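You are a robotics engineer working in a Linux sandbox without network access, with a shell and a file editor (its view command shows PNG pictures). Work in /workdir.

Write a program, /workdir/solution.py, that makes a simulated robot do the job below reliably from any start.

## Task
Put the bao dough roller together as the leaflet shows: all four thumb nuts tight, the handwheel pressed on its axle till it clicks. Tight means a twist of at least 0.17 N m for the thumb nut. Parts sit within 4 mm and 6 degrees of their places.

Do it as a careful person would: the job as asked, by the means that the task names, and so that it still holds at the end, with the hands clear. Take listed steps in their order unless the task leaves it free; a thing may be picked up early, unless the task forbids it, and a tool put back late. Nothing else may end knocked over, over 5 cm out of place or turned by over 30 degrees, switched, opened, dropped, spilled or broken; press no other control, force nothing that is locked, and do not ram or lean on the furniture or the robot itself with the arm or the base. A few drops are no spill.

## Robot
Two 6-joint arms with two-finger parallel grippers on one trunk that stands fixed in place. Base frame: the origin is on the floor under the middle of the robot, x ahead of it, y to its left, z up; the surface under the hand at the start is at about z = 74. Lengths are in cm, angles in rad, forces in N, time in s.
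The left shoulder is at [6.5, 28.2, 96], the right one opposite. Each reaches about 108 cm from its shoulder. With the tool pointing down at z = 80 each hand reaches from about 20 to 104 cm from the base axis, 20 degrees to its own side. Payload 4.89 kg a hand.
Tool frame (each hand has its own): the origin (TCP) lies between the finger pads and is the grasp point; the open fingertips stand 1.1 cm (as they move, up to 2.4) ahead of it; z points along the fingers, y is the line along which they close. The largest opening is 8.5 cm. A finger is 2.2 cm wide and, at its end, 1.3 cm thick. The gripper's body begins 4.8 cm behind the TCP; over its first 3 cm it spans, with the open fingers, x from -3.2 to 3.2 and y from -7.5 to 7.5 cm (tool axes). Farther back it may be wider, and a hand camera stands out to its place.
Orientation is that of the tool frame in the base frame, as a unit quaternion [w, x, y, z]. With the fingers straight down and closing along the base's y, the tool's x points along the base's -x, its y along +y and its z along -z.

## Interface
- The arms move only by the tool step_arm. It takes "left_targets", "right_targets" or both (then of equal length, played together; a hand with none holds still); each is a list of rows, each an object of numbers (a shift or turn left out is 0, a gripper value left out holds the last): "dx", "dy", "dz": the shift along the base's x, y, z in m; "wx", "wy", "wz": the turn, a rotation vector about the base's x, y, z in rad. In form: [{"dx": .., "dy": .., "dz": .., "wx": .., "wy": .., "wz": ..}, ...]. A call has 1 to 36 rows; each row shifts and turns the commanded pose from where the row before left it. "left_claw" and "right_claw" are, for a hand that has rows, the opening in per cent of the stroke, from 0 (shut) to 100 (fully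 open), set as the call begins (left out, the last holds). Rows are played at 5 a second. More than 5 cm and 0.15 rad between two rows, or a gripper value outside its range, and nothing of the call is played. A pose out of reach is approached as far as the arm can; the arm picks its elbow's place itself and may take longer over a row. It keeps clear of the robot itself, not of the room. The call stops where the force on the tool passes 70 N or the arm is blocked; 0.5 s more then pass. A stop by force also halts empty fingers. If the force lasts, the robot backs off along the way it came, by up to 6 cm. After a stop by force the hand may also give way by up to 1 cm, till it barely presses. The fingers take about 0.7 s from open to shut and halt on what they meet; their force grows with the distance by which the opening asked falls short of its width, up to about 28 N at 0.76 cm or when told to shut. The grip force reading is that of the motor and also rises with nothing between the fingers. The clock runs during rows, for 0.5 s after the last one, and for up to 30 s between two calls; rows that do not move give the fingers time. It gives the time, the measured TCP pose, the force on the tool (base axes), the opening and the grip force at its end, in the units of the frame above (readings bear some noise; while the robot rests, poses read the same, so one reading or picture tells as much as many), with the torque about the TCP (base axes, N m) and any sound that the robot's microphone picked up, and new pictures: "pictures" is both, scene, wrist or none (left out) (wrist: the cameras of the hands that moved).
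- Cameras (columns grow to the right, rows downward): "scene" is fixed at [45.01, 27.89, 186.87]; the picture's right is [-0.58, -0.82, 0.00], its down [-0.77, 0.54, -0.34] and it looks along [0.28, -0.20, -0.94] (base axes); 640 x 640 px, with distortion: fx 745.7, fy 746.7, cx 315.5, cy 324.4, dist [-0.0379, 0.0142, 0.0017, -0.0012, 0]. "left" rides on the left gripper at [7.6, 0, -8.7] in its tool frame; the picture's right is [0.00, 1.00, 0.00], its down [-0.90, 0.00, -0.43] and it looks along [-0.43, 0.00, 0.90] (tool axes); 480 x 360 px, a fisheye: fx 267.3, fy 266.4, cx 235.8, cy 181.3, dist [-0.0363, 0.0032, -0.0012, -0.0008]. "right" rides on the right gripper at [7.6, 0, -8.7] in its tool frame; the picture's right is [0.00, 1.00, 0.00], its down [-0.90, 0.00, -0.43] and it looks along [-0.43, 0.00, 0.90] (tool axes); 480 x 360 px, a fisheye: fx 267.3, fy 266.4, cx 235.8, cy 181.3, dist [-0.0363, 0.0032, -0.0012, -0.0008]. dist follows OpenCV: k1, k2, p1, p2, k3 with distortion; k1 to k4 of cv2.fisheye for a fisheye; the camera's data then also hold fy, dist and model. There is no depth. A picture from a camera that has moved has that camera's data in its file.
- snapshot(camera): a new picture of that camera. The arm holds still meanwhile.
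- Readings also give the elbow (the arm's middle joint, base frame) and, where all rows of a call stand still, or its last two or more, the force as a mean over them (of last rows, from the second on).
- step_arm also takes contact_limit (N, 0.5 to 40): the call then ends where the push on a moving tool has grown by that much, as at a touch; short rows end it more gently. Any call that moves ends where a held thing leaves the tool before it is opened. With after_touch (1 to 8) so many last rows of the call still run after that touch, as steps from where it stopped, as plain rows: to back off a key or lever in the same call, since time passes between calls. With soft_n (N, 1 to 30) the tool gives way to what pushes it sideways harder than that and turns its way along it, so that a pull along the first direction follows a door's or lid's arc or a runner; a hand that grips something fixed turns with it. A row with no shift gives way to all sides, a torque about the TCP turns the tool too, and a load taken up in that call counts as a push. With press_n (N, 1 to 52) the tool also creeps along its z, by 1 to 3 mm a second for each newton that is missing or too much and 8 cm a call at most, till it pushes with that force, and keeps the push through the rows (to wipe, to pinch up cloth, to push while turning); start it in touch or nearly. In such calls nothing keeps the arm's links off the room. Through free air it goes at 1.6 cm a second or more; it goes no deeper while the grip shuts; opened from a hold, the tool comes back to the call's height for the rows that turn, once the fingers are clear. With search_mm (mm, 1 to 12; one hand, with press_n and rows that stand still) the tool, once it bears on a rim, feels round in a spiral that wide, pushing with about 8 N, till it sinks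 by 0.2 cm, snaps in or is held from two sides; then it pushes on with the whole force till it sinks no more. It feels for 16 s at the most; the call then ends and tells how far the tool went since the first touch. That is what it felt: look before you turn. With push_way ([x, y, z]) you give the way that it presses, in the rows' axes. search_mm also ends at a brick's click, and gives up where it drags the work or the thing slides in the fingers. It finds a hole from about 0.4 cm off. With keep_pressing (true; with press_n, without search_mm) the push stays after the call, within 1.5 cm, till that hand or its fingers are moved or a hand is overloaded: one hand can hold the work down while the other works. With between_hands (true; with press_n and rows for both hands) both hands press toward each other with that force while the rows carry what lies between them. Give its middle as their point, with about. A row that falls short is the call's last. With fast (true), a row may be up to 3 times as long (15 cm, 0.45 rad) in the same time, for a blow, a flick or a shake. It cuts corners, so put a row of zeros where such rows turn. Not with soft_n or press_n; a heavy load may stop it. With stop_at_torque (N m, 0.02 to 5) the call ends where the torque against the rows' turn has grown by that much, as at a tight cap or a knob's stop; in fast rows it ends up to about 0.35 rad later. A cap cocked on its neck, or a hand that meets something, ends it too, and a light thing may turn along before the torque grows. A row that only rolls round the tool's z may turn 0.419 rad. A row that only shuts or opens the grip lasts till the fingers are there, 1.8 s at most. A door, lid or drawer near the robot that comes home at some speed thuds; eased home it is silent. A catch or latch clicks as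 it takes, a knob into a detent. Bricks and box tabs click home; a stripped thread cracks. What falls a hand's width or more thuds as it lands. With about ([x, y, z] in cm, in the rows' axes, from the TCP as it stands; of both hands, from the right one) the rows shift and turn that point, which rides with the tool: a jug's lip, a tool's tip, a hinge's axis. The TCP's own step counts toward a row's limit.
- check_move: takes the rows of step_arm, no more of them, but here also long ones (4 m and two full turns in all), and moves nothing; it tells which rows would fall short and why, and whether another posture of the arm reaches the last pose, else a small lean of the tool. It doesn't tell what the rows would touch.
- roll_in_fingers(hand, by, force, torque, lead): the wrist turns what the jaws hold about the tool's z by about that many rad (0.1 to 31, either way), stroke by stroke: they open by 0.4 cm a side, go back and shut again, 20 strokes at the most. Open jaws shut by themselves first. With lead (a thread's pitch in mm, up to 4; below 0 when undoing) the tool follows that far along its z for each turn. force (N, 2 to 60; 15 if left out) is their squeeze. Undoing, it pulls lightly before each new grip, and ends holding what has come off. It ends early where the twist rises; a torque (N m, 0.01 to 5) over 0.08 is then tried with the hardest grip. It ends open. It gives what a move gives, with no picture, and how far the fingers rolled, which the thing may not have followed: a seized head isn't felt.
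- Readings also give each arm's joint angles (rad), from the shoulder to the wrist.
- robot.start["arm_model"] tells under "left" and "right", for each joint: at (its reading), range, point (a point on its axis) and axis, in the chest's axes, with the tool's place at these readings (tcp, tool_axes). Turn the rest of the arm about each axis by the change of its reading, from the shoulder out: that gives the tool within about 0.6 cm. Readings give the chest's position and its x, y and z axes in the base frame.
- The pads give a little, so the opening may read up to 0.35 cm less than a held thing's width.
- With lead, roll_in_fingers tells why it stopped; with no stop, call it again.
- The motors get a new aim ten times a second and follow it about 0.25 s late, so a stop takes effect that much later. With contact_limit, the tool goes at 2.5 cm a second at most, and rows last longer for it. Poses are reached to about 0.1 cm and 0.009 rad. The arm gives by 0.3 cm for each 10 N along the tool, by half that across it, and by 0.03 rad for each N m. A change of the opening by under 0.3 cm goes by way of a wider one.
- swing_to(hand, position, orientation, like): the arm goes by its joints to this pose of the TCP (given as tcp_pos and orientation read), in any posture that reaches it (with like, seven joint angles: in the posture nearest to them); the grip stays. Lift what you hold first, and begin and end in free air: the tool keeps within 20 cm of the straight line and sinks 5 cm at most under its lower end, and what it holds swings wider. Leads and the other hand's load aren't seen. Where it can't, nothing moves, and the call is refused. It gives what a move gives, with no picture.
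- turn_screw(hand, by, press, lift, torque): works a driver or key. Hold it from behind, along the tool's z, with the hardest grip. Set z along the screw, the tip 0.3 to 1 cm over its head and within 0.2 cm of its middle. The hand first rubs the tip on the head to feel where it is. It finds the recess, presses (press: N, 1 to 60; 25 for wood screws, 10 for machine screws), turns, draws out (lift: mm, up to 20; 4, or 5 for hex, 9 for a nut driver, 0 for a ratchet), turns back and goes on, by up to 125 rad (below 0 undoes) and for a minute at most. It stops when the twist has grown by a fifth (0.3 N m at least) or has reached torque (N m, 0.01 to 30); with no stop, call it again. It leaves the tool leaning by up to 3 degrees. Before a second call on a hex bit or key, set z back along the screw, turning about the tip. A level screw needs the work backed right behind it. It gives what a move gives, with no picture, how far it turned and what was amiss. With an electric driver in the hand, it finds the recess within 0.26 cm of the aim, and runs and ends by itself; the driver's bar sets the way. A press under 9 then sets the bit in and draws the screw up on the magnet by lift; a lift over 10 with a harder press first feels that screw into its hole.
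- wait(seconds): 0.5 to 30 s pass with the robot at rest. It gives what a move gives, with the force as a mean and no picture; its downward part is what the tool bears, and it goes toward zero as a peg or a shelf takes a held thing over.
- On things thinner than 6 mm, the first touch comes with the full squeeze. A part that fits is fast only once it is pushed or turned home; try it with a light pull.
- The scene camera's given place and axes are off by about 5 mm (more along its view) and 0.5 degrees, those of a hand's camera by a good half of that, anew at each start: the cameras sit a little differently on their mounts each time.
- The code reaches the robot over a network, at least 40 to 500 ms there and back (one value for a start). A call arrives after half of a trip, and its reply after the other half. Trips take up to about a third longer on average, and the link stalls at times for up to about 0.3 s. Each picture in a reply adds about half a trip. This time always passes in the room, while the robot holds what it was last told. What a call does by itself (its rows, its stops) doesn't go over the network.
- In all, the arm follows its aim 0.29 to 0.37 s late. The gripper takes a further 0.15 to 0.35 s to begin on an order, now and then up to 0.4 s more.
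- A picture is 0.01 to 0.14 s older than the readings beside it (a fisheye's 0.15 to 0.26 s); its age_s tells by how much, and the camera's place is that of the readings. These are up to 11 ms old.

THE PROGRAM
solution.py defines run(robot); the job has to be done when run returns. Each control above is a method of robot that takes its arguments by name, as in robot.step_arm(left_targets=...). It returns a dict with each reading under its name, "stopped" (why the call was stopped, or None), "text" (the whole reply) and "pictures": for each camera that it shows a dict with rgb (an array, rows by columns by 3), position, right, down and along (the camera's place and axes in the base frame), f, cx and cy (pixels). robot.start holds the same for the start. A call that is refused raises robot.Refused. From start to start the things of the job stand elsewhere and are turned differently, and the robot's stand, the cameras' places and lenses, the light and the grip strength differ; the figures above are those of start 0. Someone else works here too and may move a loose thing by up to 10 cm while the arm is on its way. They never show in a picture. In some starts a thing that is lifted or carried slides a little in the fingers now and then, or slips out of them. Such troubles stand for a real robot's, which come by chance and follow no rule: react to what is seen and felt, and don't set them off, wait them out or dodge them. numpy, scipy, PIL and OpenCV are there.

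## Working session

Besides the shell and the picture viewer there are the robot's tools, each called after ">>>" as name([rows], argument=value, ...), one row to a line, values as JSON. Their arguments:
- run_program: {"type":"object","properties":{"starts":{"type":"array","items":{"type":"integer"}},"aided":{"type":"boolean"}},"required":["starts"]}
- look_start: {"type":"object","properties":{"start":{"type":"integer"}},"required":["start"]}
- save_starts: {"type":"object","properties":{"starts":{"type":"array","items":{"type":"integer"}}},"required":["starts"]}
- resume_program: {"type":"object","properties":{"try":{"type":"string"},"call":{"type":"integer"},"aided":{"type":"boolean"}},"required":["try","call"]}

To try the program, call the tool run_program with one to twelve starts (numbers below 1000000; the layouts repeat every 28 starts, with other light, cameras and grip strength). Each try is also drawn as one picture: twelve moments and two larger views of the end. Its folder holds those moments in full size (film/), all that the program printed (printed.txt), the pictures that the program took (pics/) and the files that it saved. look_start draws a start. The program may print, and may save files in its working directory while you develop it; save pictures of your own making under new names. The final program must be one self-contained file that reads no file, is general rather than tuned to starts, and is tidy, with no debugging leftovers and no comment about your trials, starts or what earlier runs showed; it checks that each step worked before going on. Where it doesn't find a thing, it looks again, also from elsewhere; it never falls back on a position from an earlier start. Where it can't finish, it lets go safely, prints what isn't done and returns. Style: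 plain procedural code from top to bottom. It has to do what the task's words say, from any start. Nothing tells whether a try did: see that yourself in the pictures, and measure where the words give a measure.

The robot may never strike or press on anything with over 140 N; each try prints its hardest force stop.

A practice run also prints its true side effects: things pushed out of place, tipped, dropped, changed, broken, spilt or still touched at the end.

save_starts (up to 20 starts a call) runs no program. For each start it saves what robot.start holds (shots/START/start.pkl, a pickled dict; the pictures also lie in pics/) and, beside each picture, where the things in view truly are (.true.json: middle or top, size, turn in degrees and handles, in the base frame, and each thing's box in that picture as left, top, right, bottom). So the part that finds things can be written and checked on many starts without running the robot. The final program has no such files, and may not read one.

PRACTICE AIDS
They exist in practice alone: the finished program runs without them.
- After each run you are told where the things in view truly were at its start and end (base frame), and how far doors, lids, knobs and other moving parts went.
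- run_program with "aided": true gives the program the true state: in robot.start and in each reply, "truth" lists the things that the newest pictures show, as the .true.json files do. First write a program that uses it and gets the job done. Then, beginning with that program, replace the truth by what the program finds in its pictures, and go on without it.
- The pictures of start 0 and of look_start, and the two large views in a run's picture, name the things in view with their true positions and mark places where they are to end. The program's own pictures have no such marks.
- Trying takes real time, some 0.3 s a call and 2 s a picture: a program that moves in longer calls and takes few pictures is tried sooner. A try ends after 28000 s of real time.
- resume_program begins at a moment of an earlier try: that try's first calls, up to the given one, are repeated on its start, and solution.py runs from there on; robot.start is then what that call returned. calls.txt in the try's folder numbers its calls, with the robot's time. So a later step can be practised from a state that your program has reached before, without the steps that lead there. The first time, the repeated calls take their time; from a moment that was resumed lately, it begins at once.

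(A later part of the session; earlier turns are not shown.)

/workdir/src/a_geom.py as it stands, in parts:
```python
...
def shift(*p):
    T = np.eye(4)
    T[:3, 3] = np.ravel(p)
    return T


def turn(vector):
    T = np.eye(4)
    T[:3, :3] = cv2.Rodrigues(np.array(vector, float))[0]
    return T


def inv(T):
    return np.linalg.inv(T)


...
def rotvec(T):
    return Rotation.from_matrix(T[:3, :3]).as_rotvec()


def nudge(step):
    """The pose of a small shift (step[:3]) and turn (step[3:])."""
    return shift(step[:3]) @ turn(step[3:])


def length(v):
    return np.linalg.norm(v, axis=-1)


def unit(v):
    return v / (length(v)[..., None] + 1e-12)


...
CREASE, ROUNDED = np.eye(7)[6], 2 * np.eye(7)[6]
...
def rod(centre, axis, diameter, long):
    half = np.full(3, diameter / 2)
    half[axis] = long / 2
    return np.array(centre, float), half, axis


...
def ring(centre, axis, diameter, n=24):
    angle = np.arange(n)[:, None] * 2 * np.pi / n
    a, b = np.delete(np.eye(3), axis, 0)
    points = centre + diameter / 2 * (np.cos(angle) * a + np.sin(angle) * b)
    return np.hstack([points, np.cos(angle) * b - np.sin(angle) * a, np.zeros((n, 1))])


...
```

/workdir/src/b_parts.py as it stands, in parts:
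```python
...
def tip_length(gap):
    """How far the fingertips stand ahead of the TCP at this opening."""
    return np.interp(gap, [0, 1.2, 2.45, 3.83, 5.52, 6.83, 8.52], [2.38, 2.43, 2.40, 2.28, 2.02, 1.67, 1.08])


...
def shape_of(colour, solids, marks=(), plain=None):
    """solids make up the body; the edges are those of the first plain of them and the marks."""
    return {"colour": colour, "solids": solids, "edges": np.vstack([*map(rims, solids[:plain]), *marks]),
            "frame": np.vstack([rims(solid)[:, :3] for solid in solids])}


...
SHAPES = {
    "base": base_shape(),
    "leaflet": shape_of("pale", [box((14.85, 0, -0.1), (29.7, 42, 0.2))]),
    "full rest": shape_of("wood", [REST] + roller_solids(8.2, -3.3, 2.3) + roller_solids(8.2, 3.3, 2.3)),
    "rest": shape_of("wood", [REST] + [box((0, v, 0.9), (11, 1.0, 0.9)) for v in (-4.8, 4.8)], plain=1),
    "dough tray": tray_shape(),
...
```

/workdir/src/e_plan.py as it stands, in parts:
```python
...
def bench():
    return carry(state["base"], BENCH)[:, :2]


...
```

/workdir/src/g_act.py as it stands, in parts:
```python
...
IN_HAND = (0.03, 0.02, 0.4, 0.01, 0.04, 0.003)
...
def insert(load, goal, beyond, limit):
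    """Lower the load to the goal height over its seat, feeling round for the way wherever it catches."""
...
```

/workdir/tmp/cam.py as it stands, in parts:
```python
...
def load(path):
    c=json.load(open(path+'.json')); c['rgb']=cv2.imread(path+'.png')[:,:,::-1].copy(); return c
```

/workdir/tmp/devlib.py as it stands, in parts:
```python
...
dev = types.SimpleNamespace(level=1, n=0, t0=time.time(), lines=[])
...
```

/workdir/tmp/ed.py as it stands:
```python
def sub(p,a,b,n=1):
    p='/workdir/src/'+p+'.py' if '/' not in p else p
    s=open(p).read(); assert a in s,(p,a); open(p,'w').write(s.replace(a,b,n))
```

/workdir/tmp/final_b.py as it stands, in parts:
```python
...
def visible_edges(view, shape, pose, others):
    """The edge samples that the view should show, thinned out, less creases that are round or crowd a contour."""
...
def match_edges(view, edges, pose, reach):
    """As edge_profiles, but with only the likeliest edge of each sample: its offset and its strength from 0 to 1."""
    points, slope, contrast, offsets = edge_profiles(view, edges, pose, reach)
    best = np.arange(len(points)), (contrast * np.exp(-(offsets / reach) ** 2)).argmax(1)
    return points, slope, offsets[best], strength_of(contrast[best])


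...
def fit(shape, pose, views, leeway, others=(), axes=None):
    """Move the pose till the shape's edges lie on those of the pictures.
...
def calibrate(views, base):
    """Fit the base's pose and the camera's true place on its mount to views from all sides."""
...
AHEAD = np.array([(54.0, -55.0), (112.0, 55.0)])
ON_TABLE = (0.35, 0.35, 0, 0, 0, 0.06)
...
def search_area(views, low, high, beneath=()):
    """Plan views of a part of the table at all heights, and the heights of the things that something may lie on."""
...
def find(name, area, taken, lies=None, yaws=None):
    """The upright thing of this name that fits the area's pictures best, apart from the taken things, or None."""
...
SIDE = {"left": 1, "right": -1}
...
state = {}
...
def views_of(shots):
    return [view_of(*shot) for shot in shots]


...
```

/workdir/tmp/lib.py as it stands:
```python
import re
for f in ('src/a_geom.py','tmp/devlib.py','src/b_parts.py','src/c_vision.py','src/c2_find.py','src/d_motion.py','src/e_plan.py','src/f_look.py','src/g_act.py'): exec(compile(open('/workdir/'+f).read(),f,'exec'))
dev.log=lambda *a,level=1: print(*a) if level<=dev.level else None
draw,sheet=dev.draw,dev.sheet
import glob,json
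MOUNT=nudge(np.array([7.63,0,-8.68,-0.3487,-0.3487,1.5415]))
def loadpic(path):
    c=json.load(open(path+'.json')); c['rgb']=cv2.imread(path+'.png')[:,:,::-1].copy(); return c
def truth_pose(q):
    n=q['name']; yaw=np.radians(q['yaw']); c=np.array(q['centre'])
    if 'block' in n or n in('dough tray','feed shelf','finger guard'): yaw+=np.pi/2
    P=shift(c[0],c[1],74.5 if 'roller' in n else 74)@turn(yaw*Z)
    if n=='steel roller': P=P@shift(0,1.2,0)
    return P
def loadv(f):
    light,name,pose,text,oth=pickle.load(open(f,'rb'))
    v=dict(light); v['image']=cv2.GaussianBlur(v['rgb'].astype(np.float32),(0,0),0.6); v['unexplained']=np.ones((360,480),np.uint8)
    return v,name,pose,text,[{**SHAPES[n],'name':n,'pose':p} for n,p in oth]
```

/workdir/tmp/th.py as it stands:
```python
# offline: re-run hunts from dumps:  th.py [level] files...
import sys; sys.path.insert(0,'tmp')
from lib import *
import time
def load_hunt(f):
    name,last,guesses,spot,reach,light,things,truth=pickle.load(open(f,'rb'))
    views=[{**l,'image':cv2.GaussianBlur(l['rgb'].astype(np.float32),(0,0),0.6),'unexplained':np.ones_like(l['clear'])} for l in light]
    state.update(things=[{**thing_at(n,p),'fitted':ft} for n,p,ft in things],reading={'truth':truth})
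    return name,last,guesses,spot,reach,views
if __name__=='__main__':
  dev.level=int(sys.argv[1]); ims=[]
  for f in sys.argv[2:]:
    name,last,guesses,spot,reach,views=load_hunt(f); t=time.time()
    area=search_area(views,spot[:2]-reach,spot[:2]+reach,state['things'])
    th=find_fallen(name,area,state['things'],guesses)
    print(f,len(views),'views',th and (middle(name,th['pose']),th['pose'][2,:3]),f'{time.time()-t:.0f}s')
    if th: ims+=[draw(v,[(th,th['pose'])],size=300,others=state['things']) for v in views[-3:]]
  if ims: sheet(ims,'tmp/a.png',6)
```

```bash
cd /workdir/tmp; cat > t_hw.py <<'EOF'
exec(open('/workdir/tmp/lib.py').read())
import os
fs=[]
for f in sorted(glob.glob('/workdir/runs/03[145]_*/v*.pkl')):
    n=int(os.path.basename(f)[1:5])
    if n<380: continue
    light,name,pose,text,oth=pickle.load(open(f,'rb'))
    if name=='handwheel' and text.startswith('s') and pose[2,2]>0.999: fs.append(f)
print(len(fs))
pickle.dump(fs,open('hw_files.pkl','wb'))
ims=[]
res=[]
for f in fs:
    v,name,pose,text,oth=loadv(f)
    sh=SHAPES[name]
    p0,s0=fit(sh,pose,[v],0.2*np.array(ON_TABLE),oth)
    L=(0.35,0.35,0,0,0,0.25)
    p1,_=fit(sh,pose,[v],L,oth)
    _,s1=fit(sh,p1,[v],0.2*np.array(L),oth)
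    d=inv(pose)@p1
    res.append((s0,s1,length(d[:3,3]),np.degrees(rotvec(d)[2])))
    if s0<0.4: ims.append(draw(v,[(sh,p1)],s=3,size=400))
res=np.array(res); print(res.round(2)); print(res.min(0),res.mean(0))
sheet(ims[:8],'a.png',4)
EOF
python3 t_hw.py
```

```text
96
[[  0.52   0.63   0.01   8.01]
 [  0.41   0.45   0.01  10.  ]
 [  0.55   0.62   0.01   5.09]
 [  0.52   0.64   0.     7.22]
 [  0.4    0.43   0.16   1.04]
 [  0.57   0.68   0.     8.07]
 [  0.45   0.45   0.27   1.64]
 [  0.67   0.67   0.     0.01]
 [  0.41   0.44   0.3   -0.82]
 [  0.64   0.64   0.     0.01]
 [  0.47   0.45   0.26  -1.07]
 [  0.52   0.68   0.    14.81]
 [  0.34   0.47   0.21  15.84]
 [  0.57   0.61   0.   -13.44]
 [  0.4    0.5    0.01 -11.04]
 [  0.6    0.67   0.01 -13.12]
 [  0.52   0.67   0.01  -9.66]
 [  0.46   0.47   0.23  -0.48]
 [  0.55   0.68   0.01  -8.38]
 [  0.4    0.48   0.27  -2.04]
 [  0.65   0.65   0.     0.16]
 [  0.4    0.45   0.29   0.62]
 [  0.75   0.74   0.     0.45]
 [  0.51   0.55   0.16   0.11]
 [  0.75   0.74   0.     0.11]
 [  0.7    0.7    0.     0.16]
 [  0.5    0.52   0.26   0.67]
 [  0.66   0.67   0.    -0.08]
 [  0.49   0.47   0.18  -1.05]
 [  0.65   0.66   0.     0.91]
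 [  0.45   0.47   0.17   4.93]
 [  0.67   0.67   0.    -0.04]
 [  0.62   0.66   0.    -2.2 ]
 [  0.39   0.44   0.11  -1.72]
 [  0.49   0.65   0.   -21.89]
 [  0.34   0.5    0.29 -20.66]
 [  0.53   0.55   0.   -16.81]
 [  0.47   0.5    0.01 -22.05]
 [  0.53   0.57   0.02 -27.94]
 [  0.54   0.54   0.01   0.51]
 [  0.42   0.4    0.06  -0.68]
 [  0.71   0.74   0.     2.07]
 [  0.59   0.6    0.02   0.03]
 [  0.72   0.73   0.    -0.1 ]
 [  0.66   0.66   0.     0.17]
 [  0.41   0.45   0.19  -1.02]
 [  0.62   0.64   0.01  -1.76]
 [  0.51   0.53   0.02   2.25]
 [  0.66   0.67   0.     0.6 ]
 [  0.62   0.63   0.     0.16]
 [  0.38   0.43   0.35   0.38]
 [  0.55   0.59   0.03  -1.42]
 [  0.45   0.56   0.2   -1.26]
 [  0.64   0.65   0.     0.12]
 [  0.47   0.53   0.22   0.36]
 [  0.56   0.66   0.     6.1 ]
 [  0.38   0.47   0.29  -0.17]
 [  0.57   0.63   0.   -16.  ]
 [  0.45   0.55   0.02 -14.75]
 [  0.6    0.65   0.   -14.61]
 [  0.53   0.65   0.   -14.95]
 [  0.37   0.42   0.02 -15.37]
 [  0.56   0.66   0.01   6.68]
 [  0.52   0.54   0.06   1.14]
 [  0.64   0.65   0.     0.02]
 [  0.52   0.47   0.28  -0.1 ]
 [  0.61   0.62   0.01   3.68]
 [  0.56   0.55   0.02   0.8 ]
 [  0.66   0.67   0.     4.36]
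 [  0.64   0.63   0.     0.96]
 [  0.47   0.48   0.08   0.28]
 [  0.52   0.7    0.    15.6 ]
 [  0.35   0.47   0.24  17.86]
 [  0.69   0.69   0.    -0.58]
 [  0.59   0.6    0.01  -0.51]
 [  0.6    0.62   0.     0.48]
 [  0.92   0.92   0.    -0.05]
 [  0.84   0.84   0.01   0.07]
 [  0.59   0.59   0.01   0.62]
 [  0.41   0.45   0.23   0.38]
 [  0.52   0.66   0.   -12.31]
 [  0.41   0.53   0.26  -9.45]
 [  0.56   0.68   0.    -4.48]
 [  0.51   0.51   0.22  -1.48]
 [  0.67   0.67   0.01  -0.9 ]
 [  0.57   0.62   0.01  -1.85]
 [  0.74   0.74   0.    -0.02]
 [  0.72   0.72   0.     0.08]
 [  0.41   0.45   0.3    0.01]
 [  0.71   0.72   0.    -0.02]
 [  0.48   0.45   0.2   -0.42]
 [  0.58   0.58   0.01   1.1 ]
 [  0.49   0.45   0.21  -0.28]
 [  0.65   0.67   0.    -0.04]
 [  0.91   0.92   0.    -0.56]
 [  0.84   0.84   0.01  -0.21]]
[  0.341   0.401   0.    -27.939] [ 0.556  0.596  0.073 -1.491]
```

View /workdir/tmp/a.png

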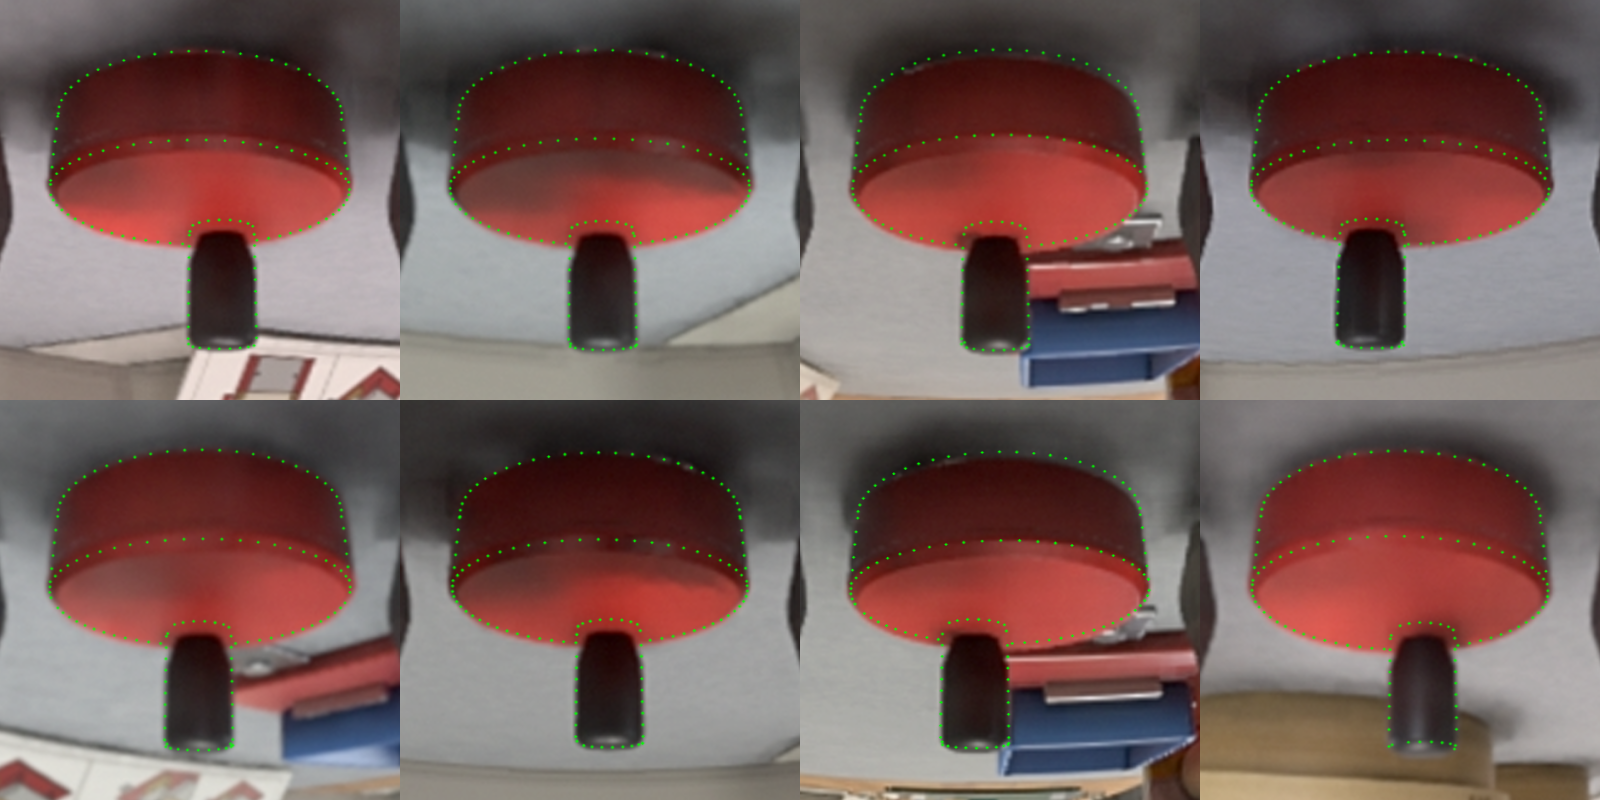

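```bash
cd /workdir/tmp; cat > t_hw2.py <<'EOF'
exec(open('/workdir/tmp/lib.py').read())
fs=pickle.load(open('hw_files.pkl','rb'))[::2]+pickle.load(open('hw_files.pkl','rb'))[1::4]
V=[loadv(f) for f in fs]
L=(0.001,0.001,0,0,0,0.25)
V=[(v,fit(SHAPES['handwheel'],pose,[v],L,oth)[0],oth) for v,n,pose,t,oth in V]
def mk(D,z0,z1,dt,h,dc,c0,c1,df):
    solids=[rod((0,0,(z0+z1)/2),2,D,z1-z0), rod((1.75,0,(c0+c1)/2),2,dc,c1-c0), rod((0,0,(z1+h)/2),2,dt,h-z1)]
    marks=[ring(z0*Z,2,D,62)+CREASE, ring(z1*Z,2,D,62)+ROUNDED, ring(h*Z,2,dt,60)+CREASE, ring((1.75,0,c1),2,dc,20)+CREASE, ring((1.75,0,h),2,df,16)+CREASE]
    return shape_of('red',solids,marks,plain=0)
def score(sh):
    out=[]
    for v,p,oth in V:
        e=visible_edges(v,sh,p,oth)
        pts,sl,off,st=match_edges(v,e,p,2)
        out.append(np.mean(st*np.exp(-off**2)))
    return np.mean(out),np.min(out)
print(score(SHAPES['handwheel']))
x=np.array([5.6,0.1,1.45,5.3,1.65,1.36,2.1,4.15,1.0])
best=score(mk(*x)); print(best)
for st in (0.1,0.05,0.025):
    for it in range(2):
        for k in range(len(x)):
            for s in (-1,1):
                y=x.copy(); y[k]+=s*st
                if y[4]<=y[2]+0.02: continue
                r=score(mk(*y))
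                if r[0]>best[0]: x,best=y,r
    print(x,best)
sh=mk(*x)
sheet([draw(v,[(sh,p)],s=3,size=400) for v,p,o in V[1:60:7]][:8],'a.png',4)
EOF
time python3 t_hw2.py
```

```text
(np.float64(0.5786533765196397), np.float64(0.36919789940977715))
(np.float64(0.3706737346639735), np.float64(0.21482625619710785))
[5.6  0.2  1.65 5.1  1.85 1.36 2.1  4.15 0.9 ] (np.float64(0.6732873038934996), np.float64(0.42369928323688716))
[5.6  0.25 1.65 5.2  1.85 1.31 2.   4.15 0.85] (np.float64(0.7526361698010522), np.float64(0.495536379755866))
[5.6   0.25  1.625 5.2   1.85  1.335 2.    4.15  0.85 ] (np.float64(0.7553099254470956), np.float64(0.4839493769482553))
real	1m0.944s
user	1m3.446s
sys	0m0.225s
```

View /workdir/tmp/a.png

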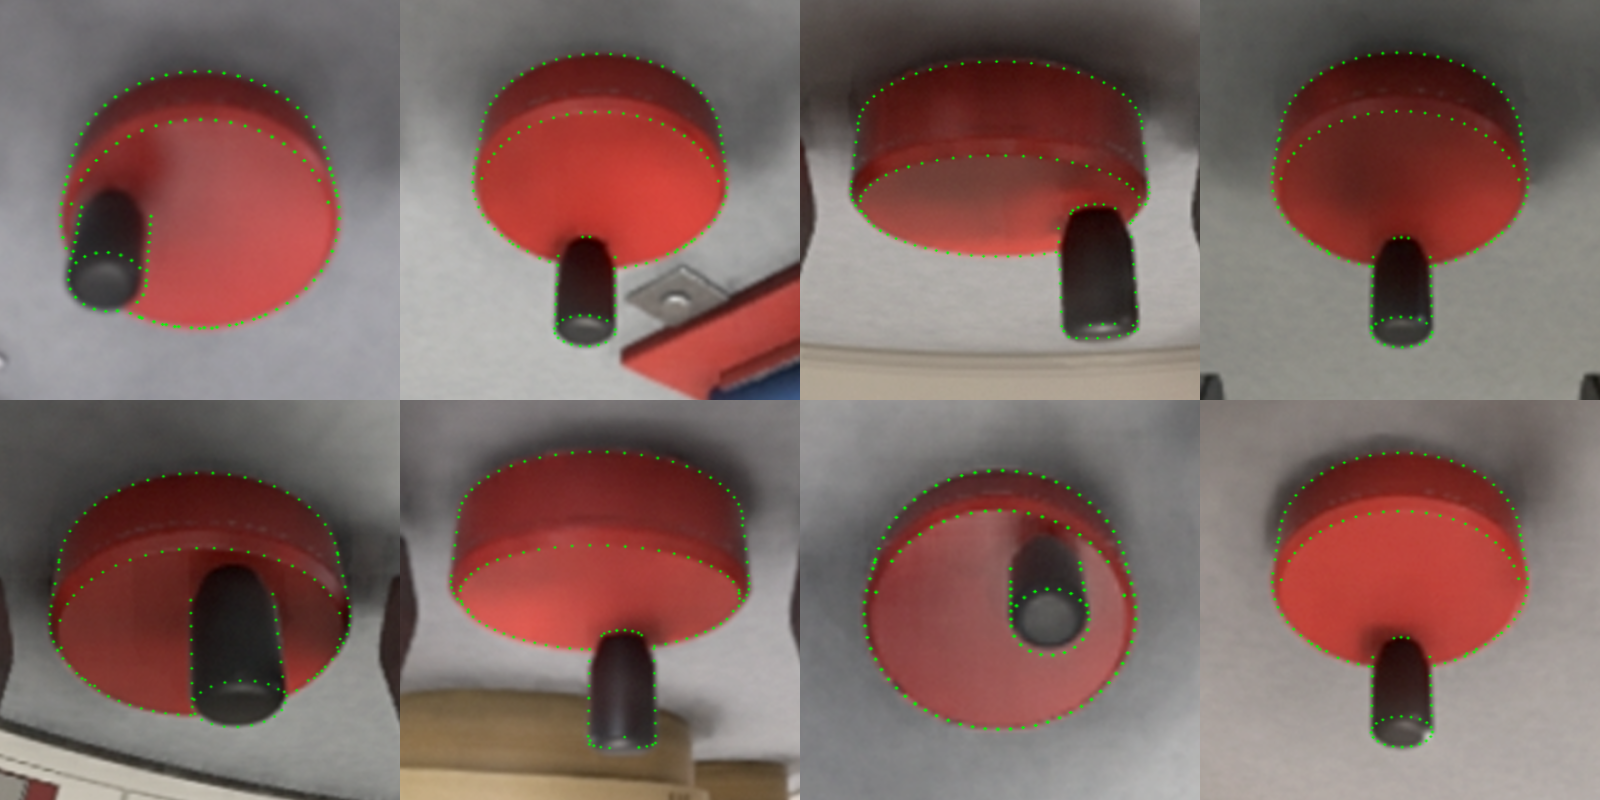

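```bash
cd /workdir/tmp; cp -r ../src ../src_bak_0000; cat > e1.py <<'EOF'
from ed import sub
sub('b_parts','''    "handwheel": shape_of("red", [rod((0, 0, 0.85), 2, 5.6, 1.6), rod((1.75, 0, 2.9), 2, 1.36, 2.5)]),
''','''    "handwheel": shape_of("red", [rod((1.75, 0, 3.08), 2, 1.34, 2.15), rod((0, 0, 0.92), 2, 5.2, 1.84),
                                  rod((0, 0, 0.93), 2, 5.6, 1.4)],
                          [ring(z * Z, 2, 5.6, 62) + ROUNDED for z in (0.23, 1.63)], plain=2),
''')
EOF
python3 e1.py; cat th3.py; ls; ls ../runs/*/survey.pkl | wc -l
```

```text
import sys; sys.path.insert(0,'tmp')
from th import *
cv2.setNumThreads(1)
out=[]; dev.log=lambda *a,level=1: out.append(a) if level==1 else None
for f in sys.argv[1:]:
    name,last,guesses,spot,reach,views=load_hunt(f); t=time.time()
    if reach>10: continue
    area=search_area(views,spot[:2]-reach,spot[:2]+reach,state['things'])
    out.clear(); th=find_fallen(name,area,state['things'],guesses)
    print(f[9:-4],name,*(out[-1][4:] if out else ['-']),f'{time.time()-t:.0f}s',flush=True)
a.png
b.png
base_lib.py
build.py
cad.py
cal0.pkl
cal1.pkl
cam.py
dev.py
devlib.py
e1.py
e2.py
ed.py
final_a.py
final_b.py
hv.py
hv3.py
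hw_files.pkl
l.txt
layouts.pkl
lib.py
m0.png
m12.png
m18.png
m24.png
m6.png
n0.txt
n17.txt
n22.txt
n5.txt
names.py
o1.txt
o2.txt
ov.py
p0.txt
p1.txt
prof
src_025
src_030b
stat.py
surv.py
survey_run.py
t1.py
t10.py
t11.py
t12.py
t13.py
t14.py
t15.py
t16.py
t17.py
t18.py
t19.py
t19b.py
t19c.py
t2.py
t20.py
t21.py
t22.py
t23.py
t24.py
t3.py
t4.py
t5.py
t6.py
t7.py
t8.py
t9.py
t_hw.py
t_hw2.py
th.py
th2.py
th3.py
th4.py
th5.py
x_drop.py
x_hyst.py
x_probe.py
x_survey.py
x_twist.py
z.py
zoom.py
14
```

```bash
cd /workdir/tmp; cat > e1.py <<'EOF'
from ed import sub
sub('b_parts','''    "handwheel": shape_of("red", [rod((1.75, 0, 3.08), 2, 1.34, 2.15), rod((0, 0, 0.92), 2, 5.2, 1.84),
                                  rod((0, 0, 0.93), 2, 5.6, 1.4)],
                          [ring(z * Z, 2, 5.6, 62) + ROUNDED for z in (0.23, 1.63)], plain=2),
''','''    "handwheel": shape_of("red", [rod((0, 0, 0.92), 2, 5.2, 1.84), rod((0, 0, 0.93), 2, 5.6, 1.4),
                                  rod((1.75, 0, 3.08), 2, 1.34, 2.15)],
                          [ring(z * Z, 2, 5.6, 62) + ROUNDED for z in (0.23, 1.63)]
                          + [ring((1.75, 0, z), 2, d, 18) + CREASE for z, d in ((1.84, 0.85), (4.15, 1.34))], plain=1),
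''')
sub('c2_find','''range(12 if name == "handwheel" else 1)]''','''range(12 if name == "handwheel" else 1)]''')
EOF
python3 e1.py; cat th.py; cat t24.py | head -40; grep -l "survey.pkl" *.py; ls ../runs/*/survey.pkl
```

```text
# offline: re-run hunts from dumps:  th.py [level] files...
import sys; sys.path.insert(0,'tmp')
from lib import *
import time
def load_hunt(f):
    name,last,guesses,spot,reach,light,things,truth=pickle.load(open(f,'rb'))
    views=[{**l,'image':cv2.GaussianBlur(l['rgb'].astype(np.float32),(0,0),0.6),'unexplained':np.ones_like(l['clear'])} for l in light]
    state.update(things=[{**thing_at(n,p),'fitted':ft} for n,p,ft in things],reading={'truth':truth})
    return name,last,guesses,spot,reach,views
if __name__=='__main__':
  dev.level=int(sys.argv[1]); ims=[]
  for f in sys.argv[2:]:
    name,last,guesses,spot,reach,views=load_hunt(f); t=time.time()
    area=search_area(views,spot[:2]-reach,spot[:2]+reach,state['things'])
    th=find_fallen(name,area,state['things'],guesses)
    print(f,len(views),'views',th and (middle(name,th['pose']),th['pose'][2,:3]),f'{time.time()-t:.0f}s')
    if th: ims+=[draw(v,[(th,th['pose'])],size=300,others=state['things']) for v in views[-3:]]
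  if ims: sheet(ims,'tmp/a.png',6)
import sys; sys.path.insert(0,'tmp')
import cam, cv2, numpy as np, glob
ims=[]
for n in range(28):
    c=cam.load(f'shots/{n}/pics/000_scene')
    xs,ys=np.arange(45,130,0.5),np.arange(75,-85,-0.5)
    P=np.stack(np.broadcast_arrays(xs[::-1,None],ys[None],74.),-1)
    px=cam.project(c,P).astype(np.float32)
    im=cv2.remap(c['rgb'],px,None,cv2.INTER_LINEAR)
    for x in (55,60): im[int((129.5-x)*2),::4]=(255,0,255)
    for y in (-44,44): im[::4,int((75-y)*2)]=(255,0,255)
    cv2.putText(im,str(n),(3,14),0,0.5,(255,0,0),2); ims.append(im)
M=np.vstack([np.hstack((ims+[ims[0]*0]*2)[k*5:k*5+5]) for k in range(6)])
cv2.imwrite('tmp/a.png',M[:,:,::-1])
survey_run.py
t17.py
t18.py
t23.py
t3.py
t8.py
x_survey.py
../runs/009_start13/survey.pkl
../runs/009_start19/survey.pkl
../runs/009_start22/survey.pkl
../runs/009_start27/survey.pkl
../runs/009_start3/survey.pkl
../runs/009_start7/survey.pkl
../runs/029_start12/survey.pkl
../runs/029_start30/survey.pkl
../runs/029_start32/survey.pkl
../runs/029_start34/survey.pkl
../runs/029_start36/survey.pkl
../runs/029_start38/survey.pkl
../runs/029_start39/survey.pkl
../runs/029_start42/survey.pkl
```

```bash
cd /workdir/tmp; cat t23.py; cat x_survey.py; nproc
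```

```text
import sys; sys.path.insert(0,'tmp')
from lib import *
ims=[]
for f in sorted(glob.glob('runs/029_*/survey.pkl')):
    truth,shots=pickle.load(open(f,'rb'))
    state['mount']={'left':MOUNT,'right':MOUNT}
    views=views_of(shots)
    lo,hi=np.array([41.,-75]),np.array([135.,75])
    M=plan_view(views,lo,hi,0,0.02)
    prof=M[:110,100:500,0].mean(1); k=prof.argmax()
    xs=[q['centre'][0] for q in truth if q['name'] in PARTS]
    b=[q for q in truth if 'base' in q['name'] or 'frame' in q['name']]
    print(f,'edge',lo[0]+k*CELL,'peak',prof[k].round(),'second',np.delete(prof,range(k-5,min(k+6,110))).max().round(),'left/right',[lo[0]+CELL*M[:110,a:a+100,0].mean(1).argmax() for a in (100,400)],'parts x',min(xs),max(xs),[q['centre'] for q in b])
    ims.append(np.dstack([M[...,:8].max(-1)]*3))
sheet(ims[:4],'tmp/a.png',2)
print({q['name'] for q in truth})
_order = order
dev.shots = []
def order(control, **a):
    r = _order(control, **a)
    for h in SIDE:
        if h in (r.get("pictures") or {}):
            dev.shots.append((h, r))
    return r
def run(robot):
    state.update(robot=robot, reading=robot.start, aim={}, mount={}, things=[], load=None, clicked=False)
    for hand in SIDE:
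        state["aim"][hand] = tool(hand)
        state["mount"][hand] = MOUNT
    try:
        take_stock()
    except Trouble as t:
        dev.log("TROUBLE", t)
    pickle.dump((robot.start["truth"], dev.shots), open("survey.pkl", "wb"))
    state["reading"] = {**state["reading"], "truth": robot.start["truth"]}
    dev.log("MISSING", missing(), len(dev.shots))
    for t in loose():
        dev.log("FINAL", t["name"], dev.err(t))
2
```

```bash
cd /workdir; cat > tmp/t_hw3.py <<'EOF'
import sys; sys.path.insert(0,'tmp')
exec(open('/workdir/tmp/lib.py').read())
import time
dev.level=0
NEW=SHAPES['handwheel']
OLD=shape_of("red", [rod((0, 0, 0.85), 2, 5.6, 1.6), rod((1.75, 0, 2.9), 2, 1.36, 2.5)])
for f in sorted(glob.glob('runs/029_*/survey.pkl')):
    truth,shots=pickle.load(open(f,'rb'))
    q=[q for q in truth if q['name']=='handwheel'][0]
    b=[q for q in truth if 'base' in q['name'] or 'frame' in q['name'] or 'roller' in q['name']]
    state['mount']={'left':MOUNT,'right':MOUNT}
    views=views_of(shots)
    base=find("base", search_area(views, *AHEAD), [], yaws=0.6)
    for hand in ('right','left'):
        vs=views_of(s for s in shots if s[0]==hand)
        base['pose'],c,s=calibrate(vs,base['pose']); state['mount'][hand]=MOUNT@c
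    state['base']=base['pose']; state['things']=[base]
    views=views_of(shots[:8]); area=search_area(views,*bench())
    out=[]
    for sh,n in ((OLD,12),(NEW,12),(NEW,24)):
        SHAPES['handwheel']=sh
        crank_turns=lambda name,pose:[pose @ turn(k * 2*np.pi / n * Z) for k in range(n if name == "handwheel" else 1)]
        t=find('handwheel',area,[base])
        if not t: out.append(None); continue
        P=t['pose']; s=fit(t,P,views,0.2*np.array(ON_TABLE),[base])[1]
        out.append(f"{(P[:2,3]-q['centre'][:2]).round(2)} yaw {(np.degrees(np.arctan2(P[1,0],P[0,0]))-q['yaw']+180)%360-180:.0f} s {s:.2f}")
    print(f[5:-11],*out,sep=' | ',flush=True)
EOF
time python3 tmp/t_hw3.py
```

```text
029_start12 | [ 0.04 -0.05] yaw -9 s 0.61 | [ 0.06 -0.06] yaw 9 s 0.56 | [ 0.06 -0.03] yaw -4 s 0.64
029_start30 | [ 0.05 -0.08] yaw 15 s 0.72 | [ 0.04 -0.08] yaw -44 s 0.66 | [ 0.04 -0.07] yaw -0 s 0.76Traceback (most recent call last):
  File "/workdir/tmp/t_hw3.py", line 16, in <module>
    base['pose'],c,s=calibrate(vs,base['pose']); state['mount'][hand]=MOUNT@c
                                  ~~~~^^^^^^^^
TypeError: 'NoneType' object is not subscriptable

real	1m21.896s
user	1m37.390s
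sys	0m2.077s
```

```bash
cd /workdir; cat runs/029_start32/log.txt | head -20; sed -i 's/^    views=views_of(shots)$/    views=views_of(shots[:8]); dev.level=2*("32" in f)/; s/^    for hand in (.right.,.left.):$/    dev.level=0\n    if base is None: print(f,"NO BASE",len(shots)); continue\n&/' tmp/t_hw3.py; time python3 tmp/t_hw3.py
```

```text
[   45.4 c13] calibrated right [74.507 11.997] [0.    0.    0.002] [0.168 0.384 0.443] 0.833389449325053
[   62.0 c17] calibrated left [74.501 12.027] [ 0.  0. -0.] [-0.133 -0.164 -0.676] 0.813588630761655
[   62.0 c17] stands True True
[   62.0 c17] wood [np.float64(0.7612000000000001), np.float64(0.0)]
[   62.0 c17] found finger guard [ 81.875 -28.345  74.   ] err [ 0.07 -0.04  0.  ] tilt 0
[   62.0 c17] found feed shelf [76.909 44.707 74.   ] err [0.01 0.01 0.  ] tilt 0
[   62.0 c17] found dough tray [94.812 20.74  74.   ] err [-0.09 -0.06 -0.  ] tilt 0
[   62.0 c17] found handwheel [79.38 -6.35 74.  ] err [-0.02  0.05  0.  ] tilt 0
[   62.0 c17] found brass block [83.988 28.692 74.   ] err [-0.01 -0.01  0.  ] tilt 0
[   62.0 c17] found white block [58.862  6.818 74.   ] err [-0.04  0.02  0.  ] tilt 0
[   62.0 c17] found black block [61.298 50.01  74.   ] err [-0.    0.01  0.  ] tilt 0
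[   62.0 c17] found brass block [63.916 35.821 74.   ] err [0.02 0.02 0.  ] tilt 0
[   62.0 c17] found white block [90.937 43.012 74.   ] err [0.04 0.11 0.  ] tilt 0
[   62.0 c17] found black block [63.589 29.102 74.   ] err [-0.01  0.    0.  ] tilt 0
[   62.0 c17] found thumb nut [91.553 34.611 74.   ] err [-0.05  0.01  0.  ] tilt 0
[   62.0 c17] found thumb nut [85.96  -9.471 74.   ] err [-0.04  0.03  0.  ] tilt 0
[   62.0 c17] found thumb nut [89.936  6.759 74.   ] err [0.04 0.06 0.  ] tilt 0
[   62.0 c17] found thumb nut [93.442 -0.771 74.   ] err [-0.06  0.03  0.  ] tilt 0
[   62.0 c17] MISSING [] 14
[   62.0 c17] FINAL wooden roller err [ 0.   -0.06 -0.  ] tilt 90
029_start12 | [ 0.04 -0.04] yaw -9 s 0.61 | [ 0.06 -0.05] yaw 9 s 0.56 | [ 0.06 -0.02] yaw -4 s 0.63
029_start30 | [ 0.05 -0.08] yaw 15 s 0.72 | [ 0.04 -0.07] yaw 15 s 0.67 | [ 0.03 -0.07] yaw -0 s 0.76
    candidate base [74.853 12.193] 0.76 0.45
    candidate base [74.495 12.491] 0.47 0.33
    candidate base [74.562 10.923] 0.46 0.2
    candidate base [74.025 11.986] 0.44 0.4
      tried base [75.154 12.22  79.725] [-0.  0.  1.] 0.45 2768 414
029_start32 | [-0.01  0.06] yaw -12 s 0.61 | [-0.02  0.04] yaw -12 s 0.62 | [-0.01  0.04] yaw 1 s 0.70
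029_start34 | [ 0.02 -0.05] yaw -11 s 0.70 | [-0.03 -0.  ] yaw 8 s 0.66 | [-0.02 -0.  ] yaw -4 s 0.74
029_start36 | [ 0.06 -0.06] yaw -14 s 0.69 | [ 0.06 -0.04] yaw 5 s 0.70 | [ 0.06 -0.04] yaw 5 s 0.70
029_start38 | [0.   0.02] yaw -0 s 0.67 | [ 0.04 -0.02] yaw 0 s 0.76 | [ 0.04 -0.02] yaw 0 s 0.76
029_start39 | [ 0.01 -0.  ] yaw -0 s 0.70 | [ 0.02 -0.01] yaw -8 s 0.68 | [0.02 0.  ] yaw 3 s 0.69
029_start42 | [-0.01  0.05] yaw -3 s 0.71 | [-0.03  0.04] yaw -3 s 0.70 | [-0.03  0.04] yaw -3 s 0.70
real	2m34.499s
user	3m27.946s
sys	0m2.110s
```

```bash
cd /workdir/tmp; cat > e1.py <<'EOF'
from ed import sub
sub('c2_find','''    return [pose @ turn(k * np.pi / 6 * Z) for k in range(12 if name == "handwheel" else 1)]''','''    return [pose @ turn(k * np.pi / 12 * Z) for k in range(24 if name == "handwheel" else 1)]''')
sub('c2_find','''def find(name, area, taken, lies=None, yaws=None):
    """The upright thing of this name that fits the area's pictures best, apart from the taken things, or None."""''','''def find(name, area, taken, lies=None, yaws=None, least=0.42):
    """The upright thing of this name that fits the area's pictures best, apart from the taken things, or None.

    least: the share of its edges that must be found.
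    """''')
sub('c2_find','if support > 0.42 and','if support > least and')
sub('f_look','''[], yaws=0.6)''','''[], yaws=0.6, least=0.25)''')
EOF
python3 e1.py; cd ..; grep -h calibrated runs/03[0145]*/log.txt | awk '{print $NF}' | sort -n | head -5;  grep -h calibrated runs/03[0145]*/log.txt | sed 's/.*\] \[\(.*\)\] 0.*/\1/' | awk '{print sqrt($1*$1+$2*$2+$3*$3)}' | sort -n | tail -5
cat > tmp/t_base.py <<'EOF'
import sys; sys.path.insert(0,'tmp')
exec(open('/workdir/tmp/lib.py').read())
dev.level=0
rng=np.random.default_rng(1)
# worse mounts than any seen: add an extra error to the assumed mount, then find + calibrate
for f in sorted(glob.glob('runs/029_*/survey.pkl')):
    truth,shots=pickle.load(open(f,'rb'))
    out=[]
    for extra in (0,1):
        M={h:MOUNT@nudge(extra*np.r_[rng.normal(size=3)*0.3,rng.normal(size=3)*0.005]) for h in SIDE}
        state['mount']=dict(M)
        views=views_of(shots[:8])
        base=find("base", search_area(views, *AHEAD), [], yaws=0.6, least=0.25)
        if not base: out.append('NONE'); continue
        s0=fit(base,base['pose'],views,0.2*np.array(ON_TABLE))[1]; ss=[]
        for hand in ('right','left'):
            vs=views_of(s for s in shots if s[0]==hand)
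            base['pose'],c,s=calibrate(vs,base['pose']); ss.append(round(s,2))
        out.append(f"{s0:.2f} {ss} {base['pose'][:2,3]}")
    print(f[5:-11],*out,sep=' | ',flush=True)
EOF
time python3 tmp/t_base.py
```

```text
0.7746297266021536
0.7857575143449914
0.7894280715082357
0.7916548189322165
0.7973814656205959
0.699553
0.715322
0.803265
0.809114
0.977516
029_start12 | 0.64 [0.81, 0.82] [74.506  2.029] | 0.56 [0.81, 0.82] [74.506  2.029]
029_start30 | 0.59 [0.86, 0.85] [74.502  2.018] | 0.55 [0.86, 0.85] [74.502  2.017]
029_start32 | 0.45 [0.85, 0.82] [74.5   12.029] | 0.49 [0.85, 0.82] [74.5   12.029]
029_start34 | 0.62 [0.84, 0.78] [74.469 -2.984] | 0.54 [0.84, 0.78] [74.469 -2.983]
029_start36 | 0.62 [0.86, 0.83] [74.489  7.012] | 0.57 [0.86, 0.83] [74.489  7.012]
029_start38 | 0.78 [0.81, 0.8] [74.508 -2.987] | 0.50 [0.81, 0.8] [74.509 -2.987]
029_start39 | 0.67 [0.86, 0.84] [74.486  2.02 ] | 0.59 [0.86, 0.84] [74.486  2.019]
029_start42 | 0.48 [0.85, 0.81] [74.494  2.018] | 0.49 [0.85, 0.81] [74.494  2.019]
real	2m31.639s
user	3m1.898s
sys	0m2.288s
```

```bash
cd /workdir; cat > tmp/t_hw4.py <<'EOF'
import sys; sys.path.insert(0,'tmp')
exec(open('/workdir/tmp/lib.py').read())
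import os
ims=[]
for f in sorted(glob.glob('/workdir/runs/03[145]_*/v*.pkl')):
    if int(os.path.basename(f)[1:5])<380: continue
    light,name,pose,text,oth=pickle.load(open(f,'rb'))
    if name!='handwheel' or not text.startswith('h0'): continue
    v,name,pose,text,oth=loadv(f)
    axes = v["tool"] @ shift(0, 0, tip_length(5.5) - 0.6)
    level = unit(np.cross(axes[:3, 1], Z))
    axes[:3, :3] = np.c_[level, axes[:3, 1], np.cross(level, axes[:3, 1])]
    p,s=fit(SHAPES[name],pose,[v],IN_HAND,(),axes)
    print(f[14:],text,round(s,2),(p-pose)[:3,3],np.degrees(rotvec(inv(pose)@p)).round(1), 'up',round(pose[2,2],2))
    if abs(pose[2,2])<0.3: ims.append(draw(v,[(SHAPES[name],p)],s=3,size=400))
sheet(ims[:8],'tmp/a.png',4)
EOF
python3 tmp/t_hw4.py; for f in runs/03[045]*/h*.pkl runs/028*/h*.pkl; do python3 - "$f" <<'EOF'
import pickle,sys
d=pickle.load(open(sys.argv[1],'rb'))
if d[0]=='handwheel': print(sys.argv[1],d[4])
EOF
done 2>/dev/null
```

```text
031_start59/v0423_100.pkl h0.44 0.61 [-0.006  0.003 -0.126] [1.1 0.7 0. ] up 1.0
031_start59/v0436_104.pkl h0.55 0.76 [ 0.003 -0.003  0.219] [-0.   1.5  0.1] up 0.03
031_start59/v0443_105.pkl h0.49 0.71 [0.003 0.001 0.168] [-0.   1.5  0.1] up 0.0
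031_start60/v0478_112.pkl h0.55 0.78 [0.007 0.006 0.211] [-0.   1.5  0.2] up 0.04
031_start60/v0485_113.pkl h0.51 0.77 [0.007 0.006 0.178] [-0.   1.6  0.2] up 0.01
031_start63/v0415_092.pkl h0.51 0.74 [-0.005  0.006  0.164] [ 0.   1.4 -0.1] up 0.07
031_start63/v0422_093.pkl h0.45 0.75 [-0.005  0.009  0.135] [ 0.   1.5 -0.1] up 0.01
031_start70/v0459_102.pkl h0.56 0.81 [ 0.002 -0.002  0.217] [-0.   1.7  0.1] up 0.04
031_start70/v0466_103.pkl h0.55 0.76 [0.002 0.003 0.174] [-0.   1.8  0. ] up 0.0
031_start77/v0403_094.pkl h0.46 0.69 [0.011 0.012 0.183] [-0.   1.6  0. ] up 0.03
031_start77/v0410_095.pkl h0.45 0.68 [0.009 0.011 0.161] [-0.   1.6  0. ] up 0.01
031_start80/v0404_094.pkl h0.37 0.67 [ 0.003 -0.009 -0.053] [-0.5 -0.   0. ] up 1.0
031_start80/v0417_098.pkl h0.53 0.6 [-0.002  0.001  0.228] [-0.   1.5 -0. ] up 0.07
031_start80/v0424_099.pkl h0.52 0.56 [0.001 0.004 0.205] [-0.   1.5 -0. ] up 0.01
031_start81/v0439_096.pkl h0.59 0.81 [ 0.002 -0.001  0.226] [-0.   1.6  0.1] up 0.03
031_start81/v0446_097.pkl h0.57 0.76 [0.006 0.003 0.198] [-0.   1.6  0.1] up 0.0
031_start83/v0417_098.pkl h0.55 0.77 [ 0.     0.004 -0.114] [ 0.7 -0.5 -0. ] up 1.0
031_start83/v0430_102.pkl h0.62 0.85 [-0.001 -0.003  0.183] [ 0.   1.6 -0. ] up 0.03
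031_start83/v0437_103.pkl h0.59 0.83 [ 0.001 -0.001  0.161] [-0.   1.6 -0. ] up 0.0
034_start102/v0719_140.pkl h0.58 0.84 [0.003 0.019 0.125] [-0.   1.4  0. ] up 0.02
034_start103/v0552_115.pkl h0.51 0.77 [-0.035  0.004 -0.037] [1.9 0.  0. ] up 1.0
034_start103/v0565_119.pkl h0.56 0.86 [0.001 0.004 0.173] [-0.   1.6 -0.1] up 0.03
034_start107/v0735_135.pkl h0.45 0.67 [0.    0.011 0.164] [-0.   1.4 -0. ] up 0.03
034_start110/v0523_115.pkl h0.38 0.59 [-0.005 -0.02  -0.137] [-0.7  1.4 -0. ] up 1.0
034_start110/v0565_122.pkl h0.72 0.79 [-0.007  0.001  0.027] [-0.   0.1  0. ] up 1.0
034_start110/v0578_126.pkl h0.62 0.84 [-0.003 -0.002  0.247] [ 0.   1.7 -0. ] up 0.03
034_start110/v0585_127.pkl h0.58 0.78 [-0.002  0.003  0.219] [ 0.   1.6 -0. ] up 0.0
034_start84/v0604_122.pkl h0.56 0.73 [0.019 0.015 0.025] [-0.  -1.5  0. ] up 1.0
034_start84/v0617_126.pkl h0.59 0.77 [-0.    -0.001  0.235] [-0.   1.7  0. ] up 0.04
034_start84/v0624_127.pkl h0.54 0.68 [-0.001  0.002  0.222] [-0.   1.7 -0. ] up 0.01
034_start89/v0702_128.pkl h0.19 0.18 [-0.001 -0.    -0.206] [-0.1 -0.1 -0. ] up 0.8
034_start89/v0721_132.pkl h0.47 0.52 [ 0.    -0.003 -0.122] [-0.2 -0.7  0.1] up 0.81
034_start89/v0740_136.pkl h0.55 0.84 [-0.003  0.026  0.091] [ 0.   1.4 -0.1] up 0.02
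034_start99/v0635_122.pkl h0.60 0.86 [0.    0.003 0.237] [-0.   1.2  0. ] up 0.02
034_start99/v0642_123.pkl h0.58 0.82 [-0.001  0.004  0.177] [-0.   1.6 -0. ] up 0.01
035_start114/v0398_089.pkl h0.37 0.65 [ 0.006 -0.035 -0.175] [ 0.   2.9 -0. ] up 1.0
035_start114/v0411_093.pkl h0.52 0.64 [-0.001 -0.002  0.234] [-0.   1.7 -0. ] up 0.04
035_start114/v0418_094.pkl h0.49 0.62 [0.001 0.001 0.185] [-0.   1.6 -0. ] up 0.01
035_start118/v0533_108.pkl h0.58 0.83 [0.002 0.007 0.189] [0.  1.5 0. ] up 0.02
035_start118/v0540_109.pkl h0.55 0.81 [0.    0.01  0.216] [0.  1.8 0. ] up 0.01
035_start120/v0409_093.pkl h0.56 0.77 [ 0.006 -0.016  0.038] [-0.2 -0.8 -0. ] up 1.0
035_start120/v0422_097.pkl h0.60 0.81 [ 0.003 -0.     0.216] [-0.   1.6  0.1] up 0.02
035_start120/v0429_098.pkl h0.56 0.8 [0.004 0.004 0.177] [-0.   1.6  0. ] up 0.0
035_start121/v0393_092.pkl h0.60 0.67 [-0.001 -0.007  0.221] [-0.   1.7 -0. ] up 0.04
035_start121/v0400_093.pkl h0.55 0.64 [ 0.001 -0.001  0.189] [-0.   1.7  0. ] up -0.0
035_start122/v0383_087.pkl h0.54 0.83 [-0.002  0.002  0.194] [ 0.   1.7 -0.1] up 0.0
035_start123/v0410_093.pkl h0.58 0.78 [0.007 0.003 0.006] [ 0.1  0.2 -0. ] up 1.0
035_start123/v0423_097.pkl h0.78 0.76 [-0.009 -0.002  0.029] [ 0.   1.7 -0. ] up -0.01
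035_start125/v0396_089.pkl h0.54 0.86 [0.001 0.005 0.192] [-0.   1.6  0.1] up 0.04
035_start125/v0403_090.pkl h0.51 0.86 [0.001 0.003 0.177] [-0.   1.8  0. ] up 0.0
035_start128/v0424_097.pkl h0.47 0.68 [-0.002  0.009  0.133] [ 0.   1.4 -0. ] up 0.02
035_start129/v0403_094.pkl h0.58 0.84 [0.004 0.006 0.205] [-0.   1.6 -0. ] up 0.02
035_start132/v0437_097.pkl h0.59 0.84 [0.004 0.011 0.012] [ 0.5 -0.9  0. ] up 1.0
035_start132/v0476_104.pkl h0.42 0.54 [-0.001 -0.004 -0.109] [ 0.1 -0.8 -0. ] up 0.81
035_start132/v0495_108.pkl h0.61 0.88 [0.001 0.002 0.219] [-0.   1.3 -0. ] up 0.03
035_start132/v0502_109.pkl h0.58 0.83 [-0.002 -0.002  0.174] [-0.   1.5 -0.1] up 0.02
035_start134/v0424_093.pkl h0.42 0.7 [-0.013 -0.027 -0.215] [ 1.   1.7 -0. ] up 1.0
035_start134/v0448_097.pkl h0.84 0.81 [ 0.002 -0.007  0.002] [-0.   0.1  0. ] up -0.0
runs/030_start46/h0684.pkl 14
runs/030_start46/h0687.pkl 3
runs/034_start110/h0553.pkl 14
runs/034_start110/h0557.pkl 3
runs/034_start89/h0691.pkl 14
runs/034_start89/h0694.pkl 3
runs/034_start89/h0710.pkl 14
runs/034_start89/h0713.pkl 3
runs/034_start89/h0729.pkl 14
runs/034_start89/h0732.pkl 3
runs/035_start118/h0522.pkl 14
runs/035_start118/h0525.pkl 3
runs/035_start132/h0465.pkl 14
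runs/035_start132/h0468.pkl 3
runs/035_start132/h0484.pkl 14
runs/035_start132/h0487.pkl 3
```

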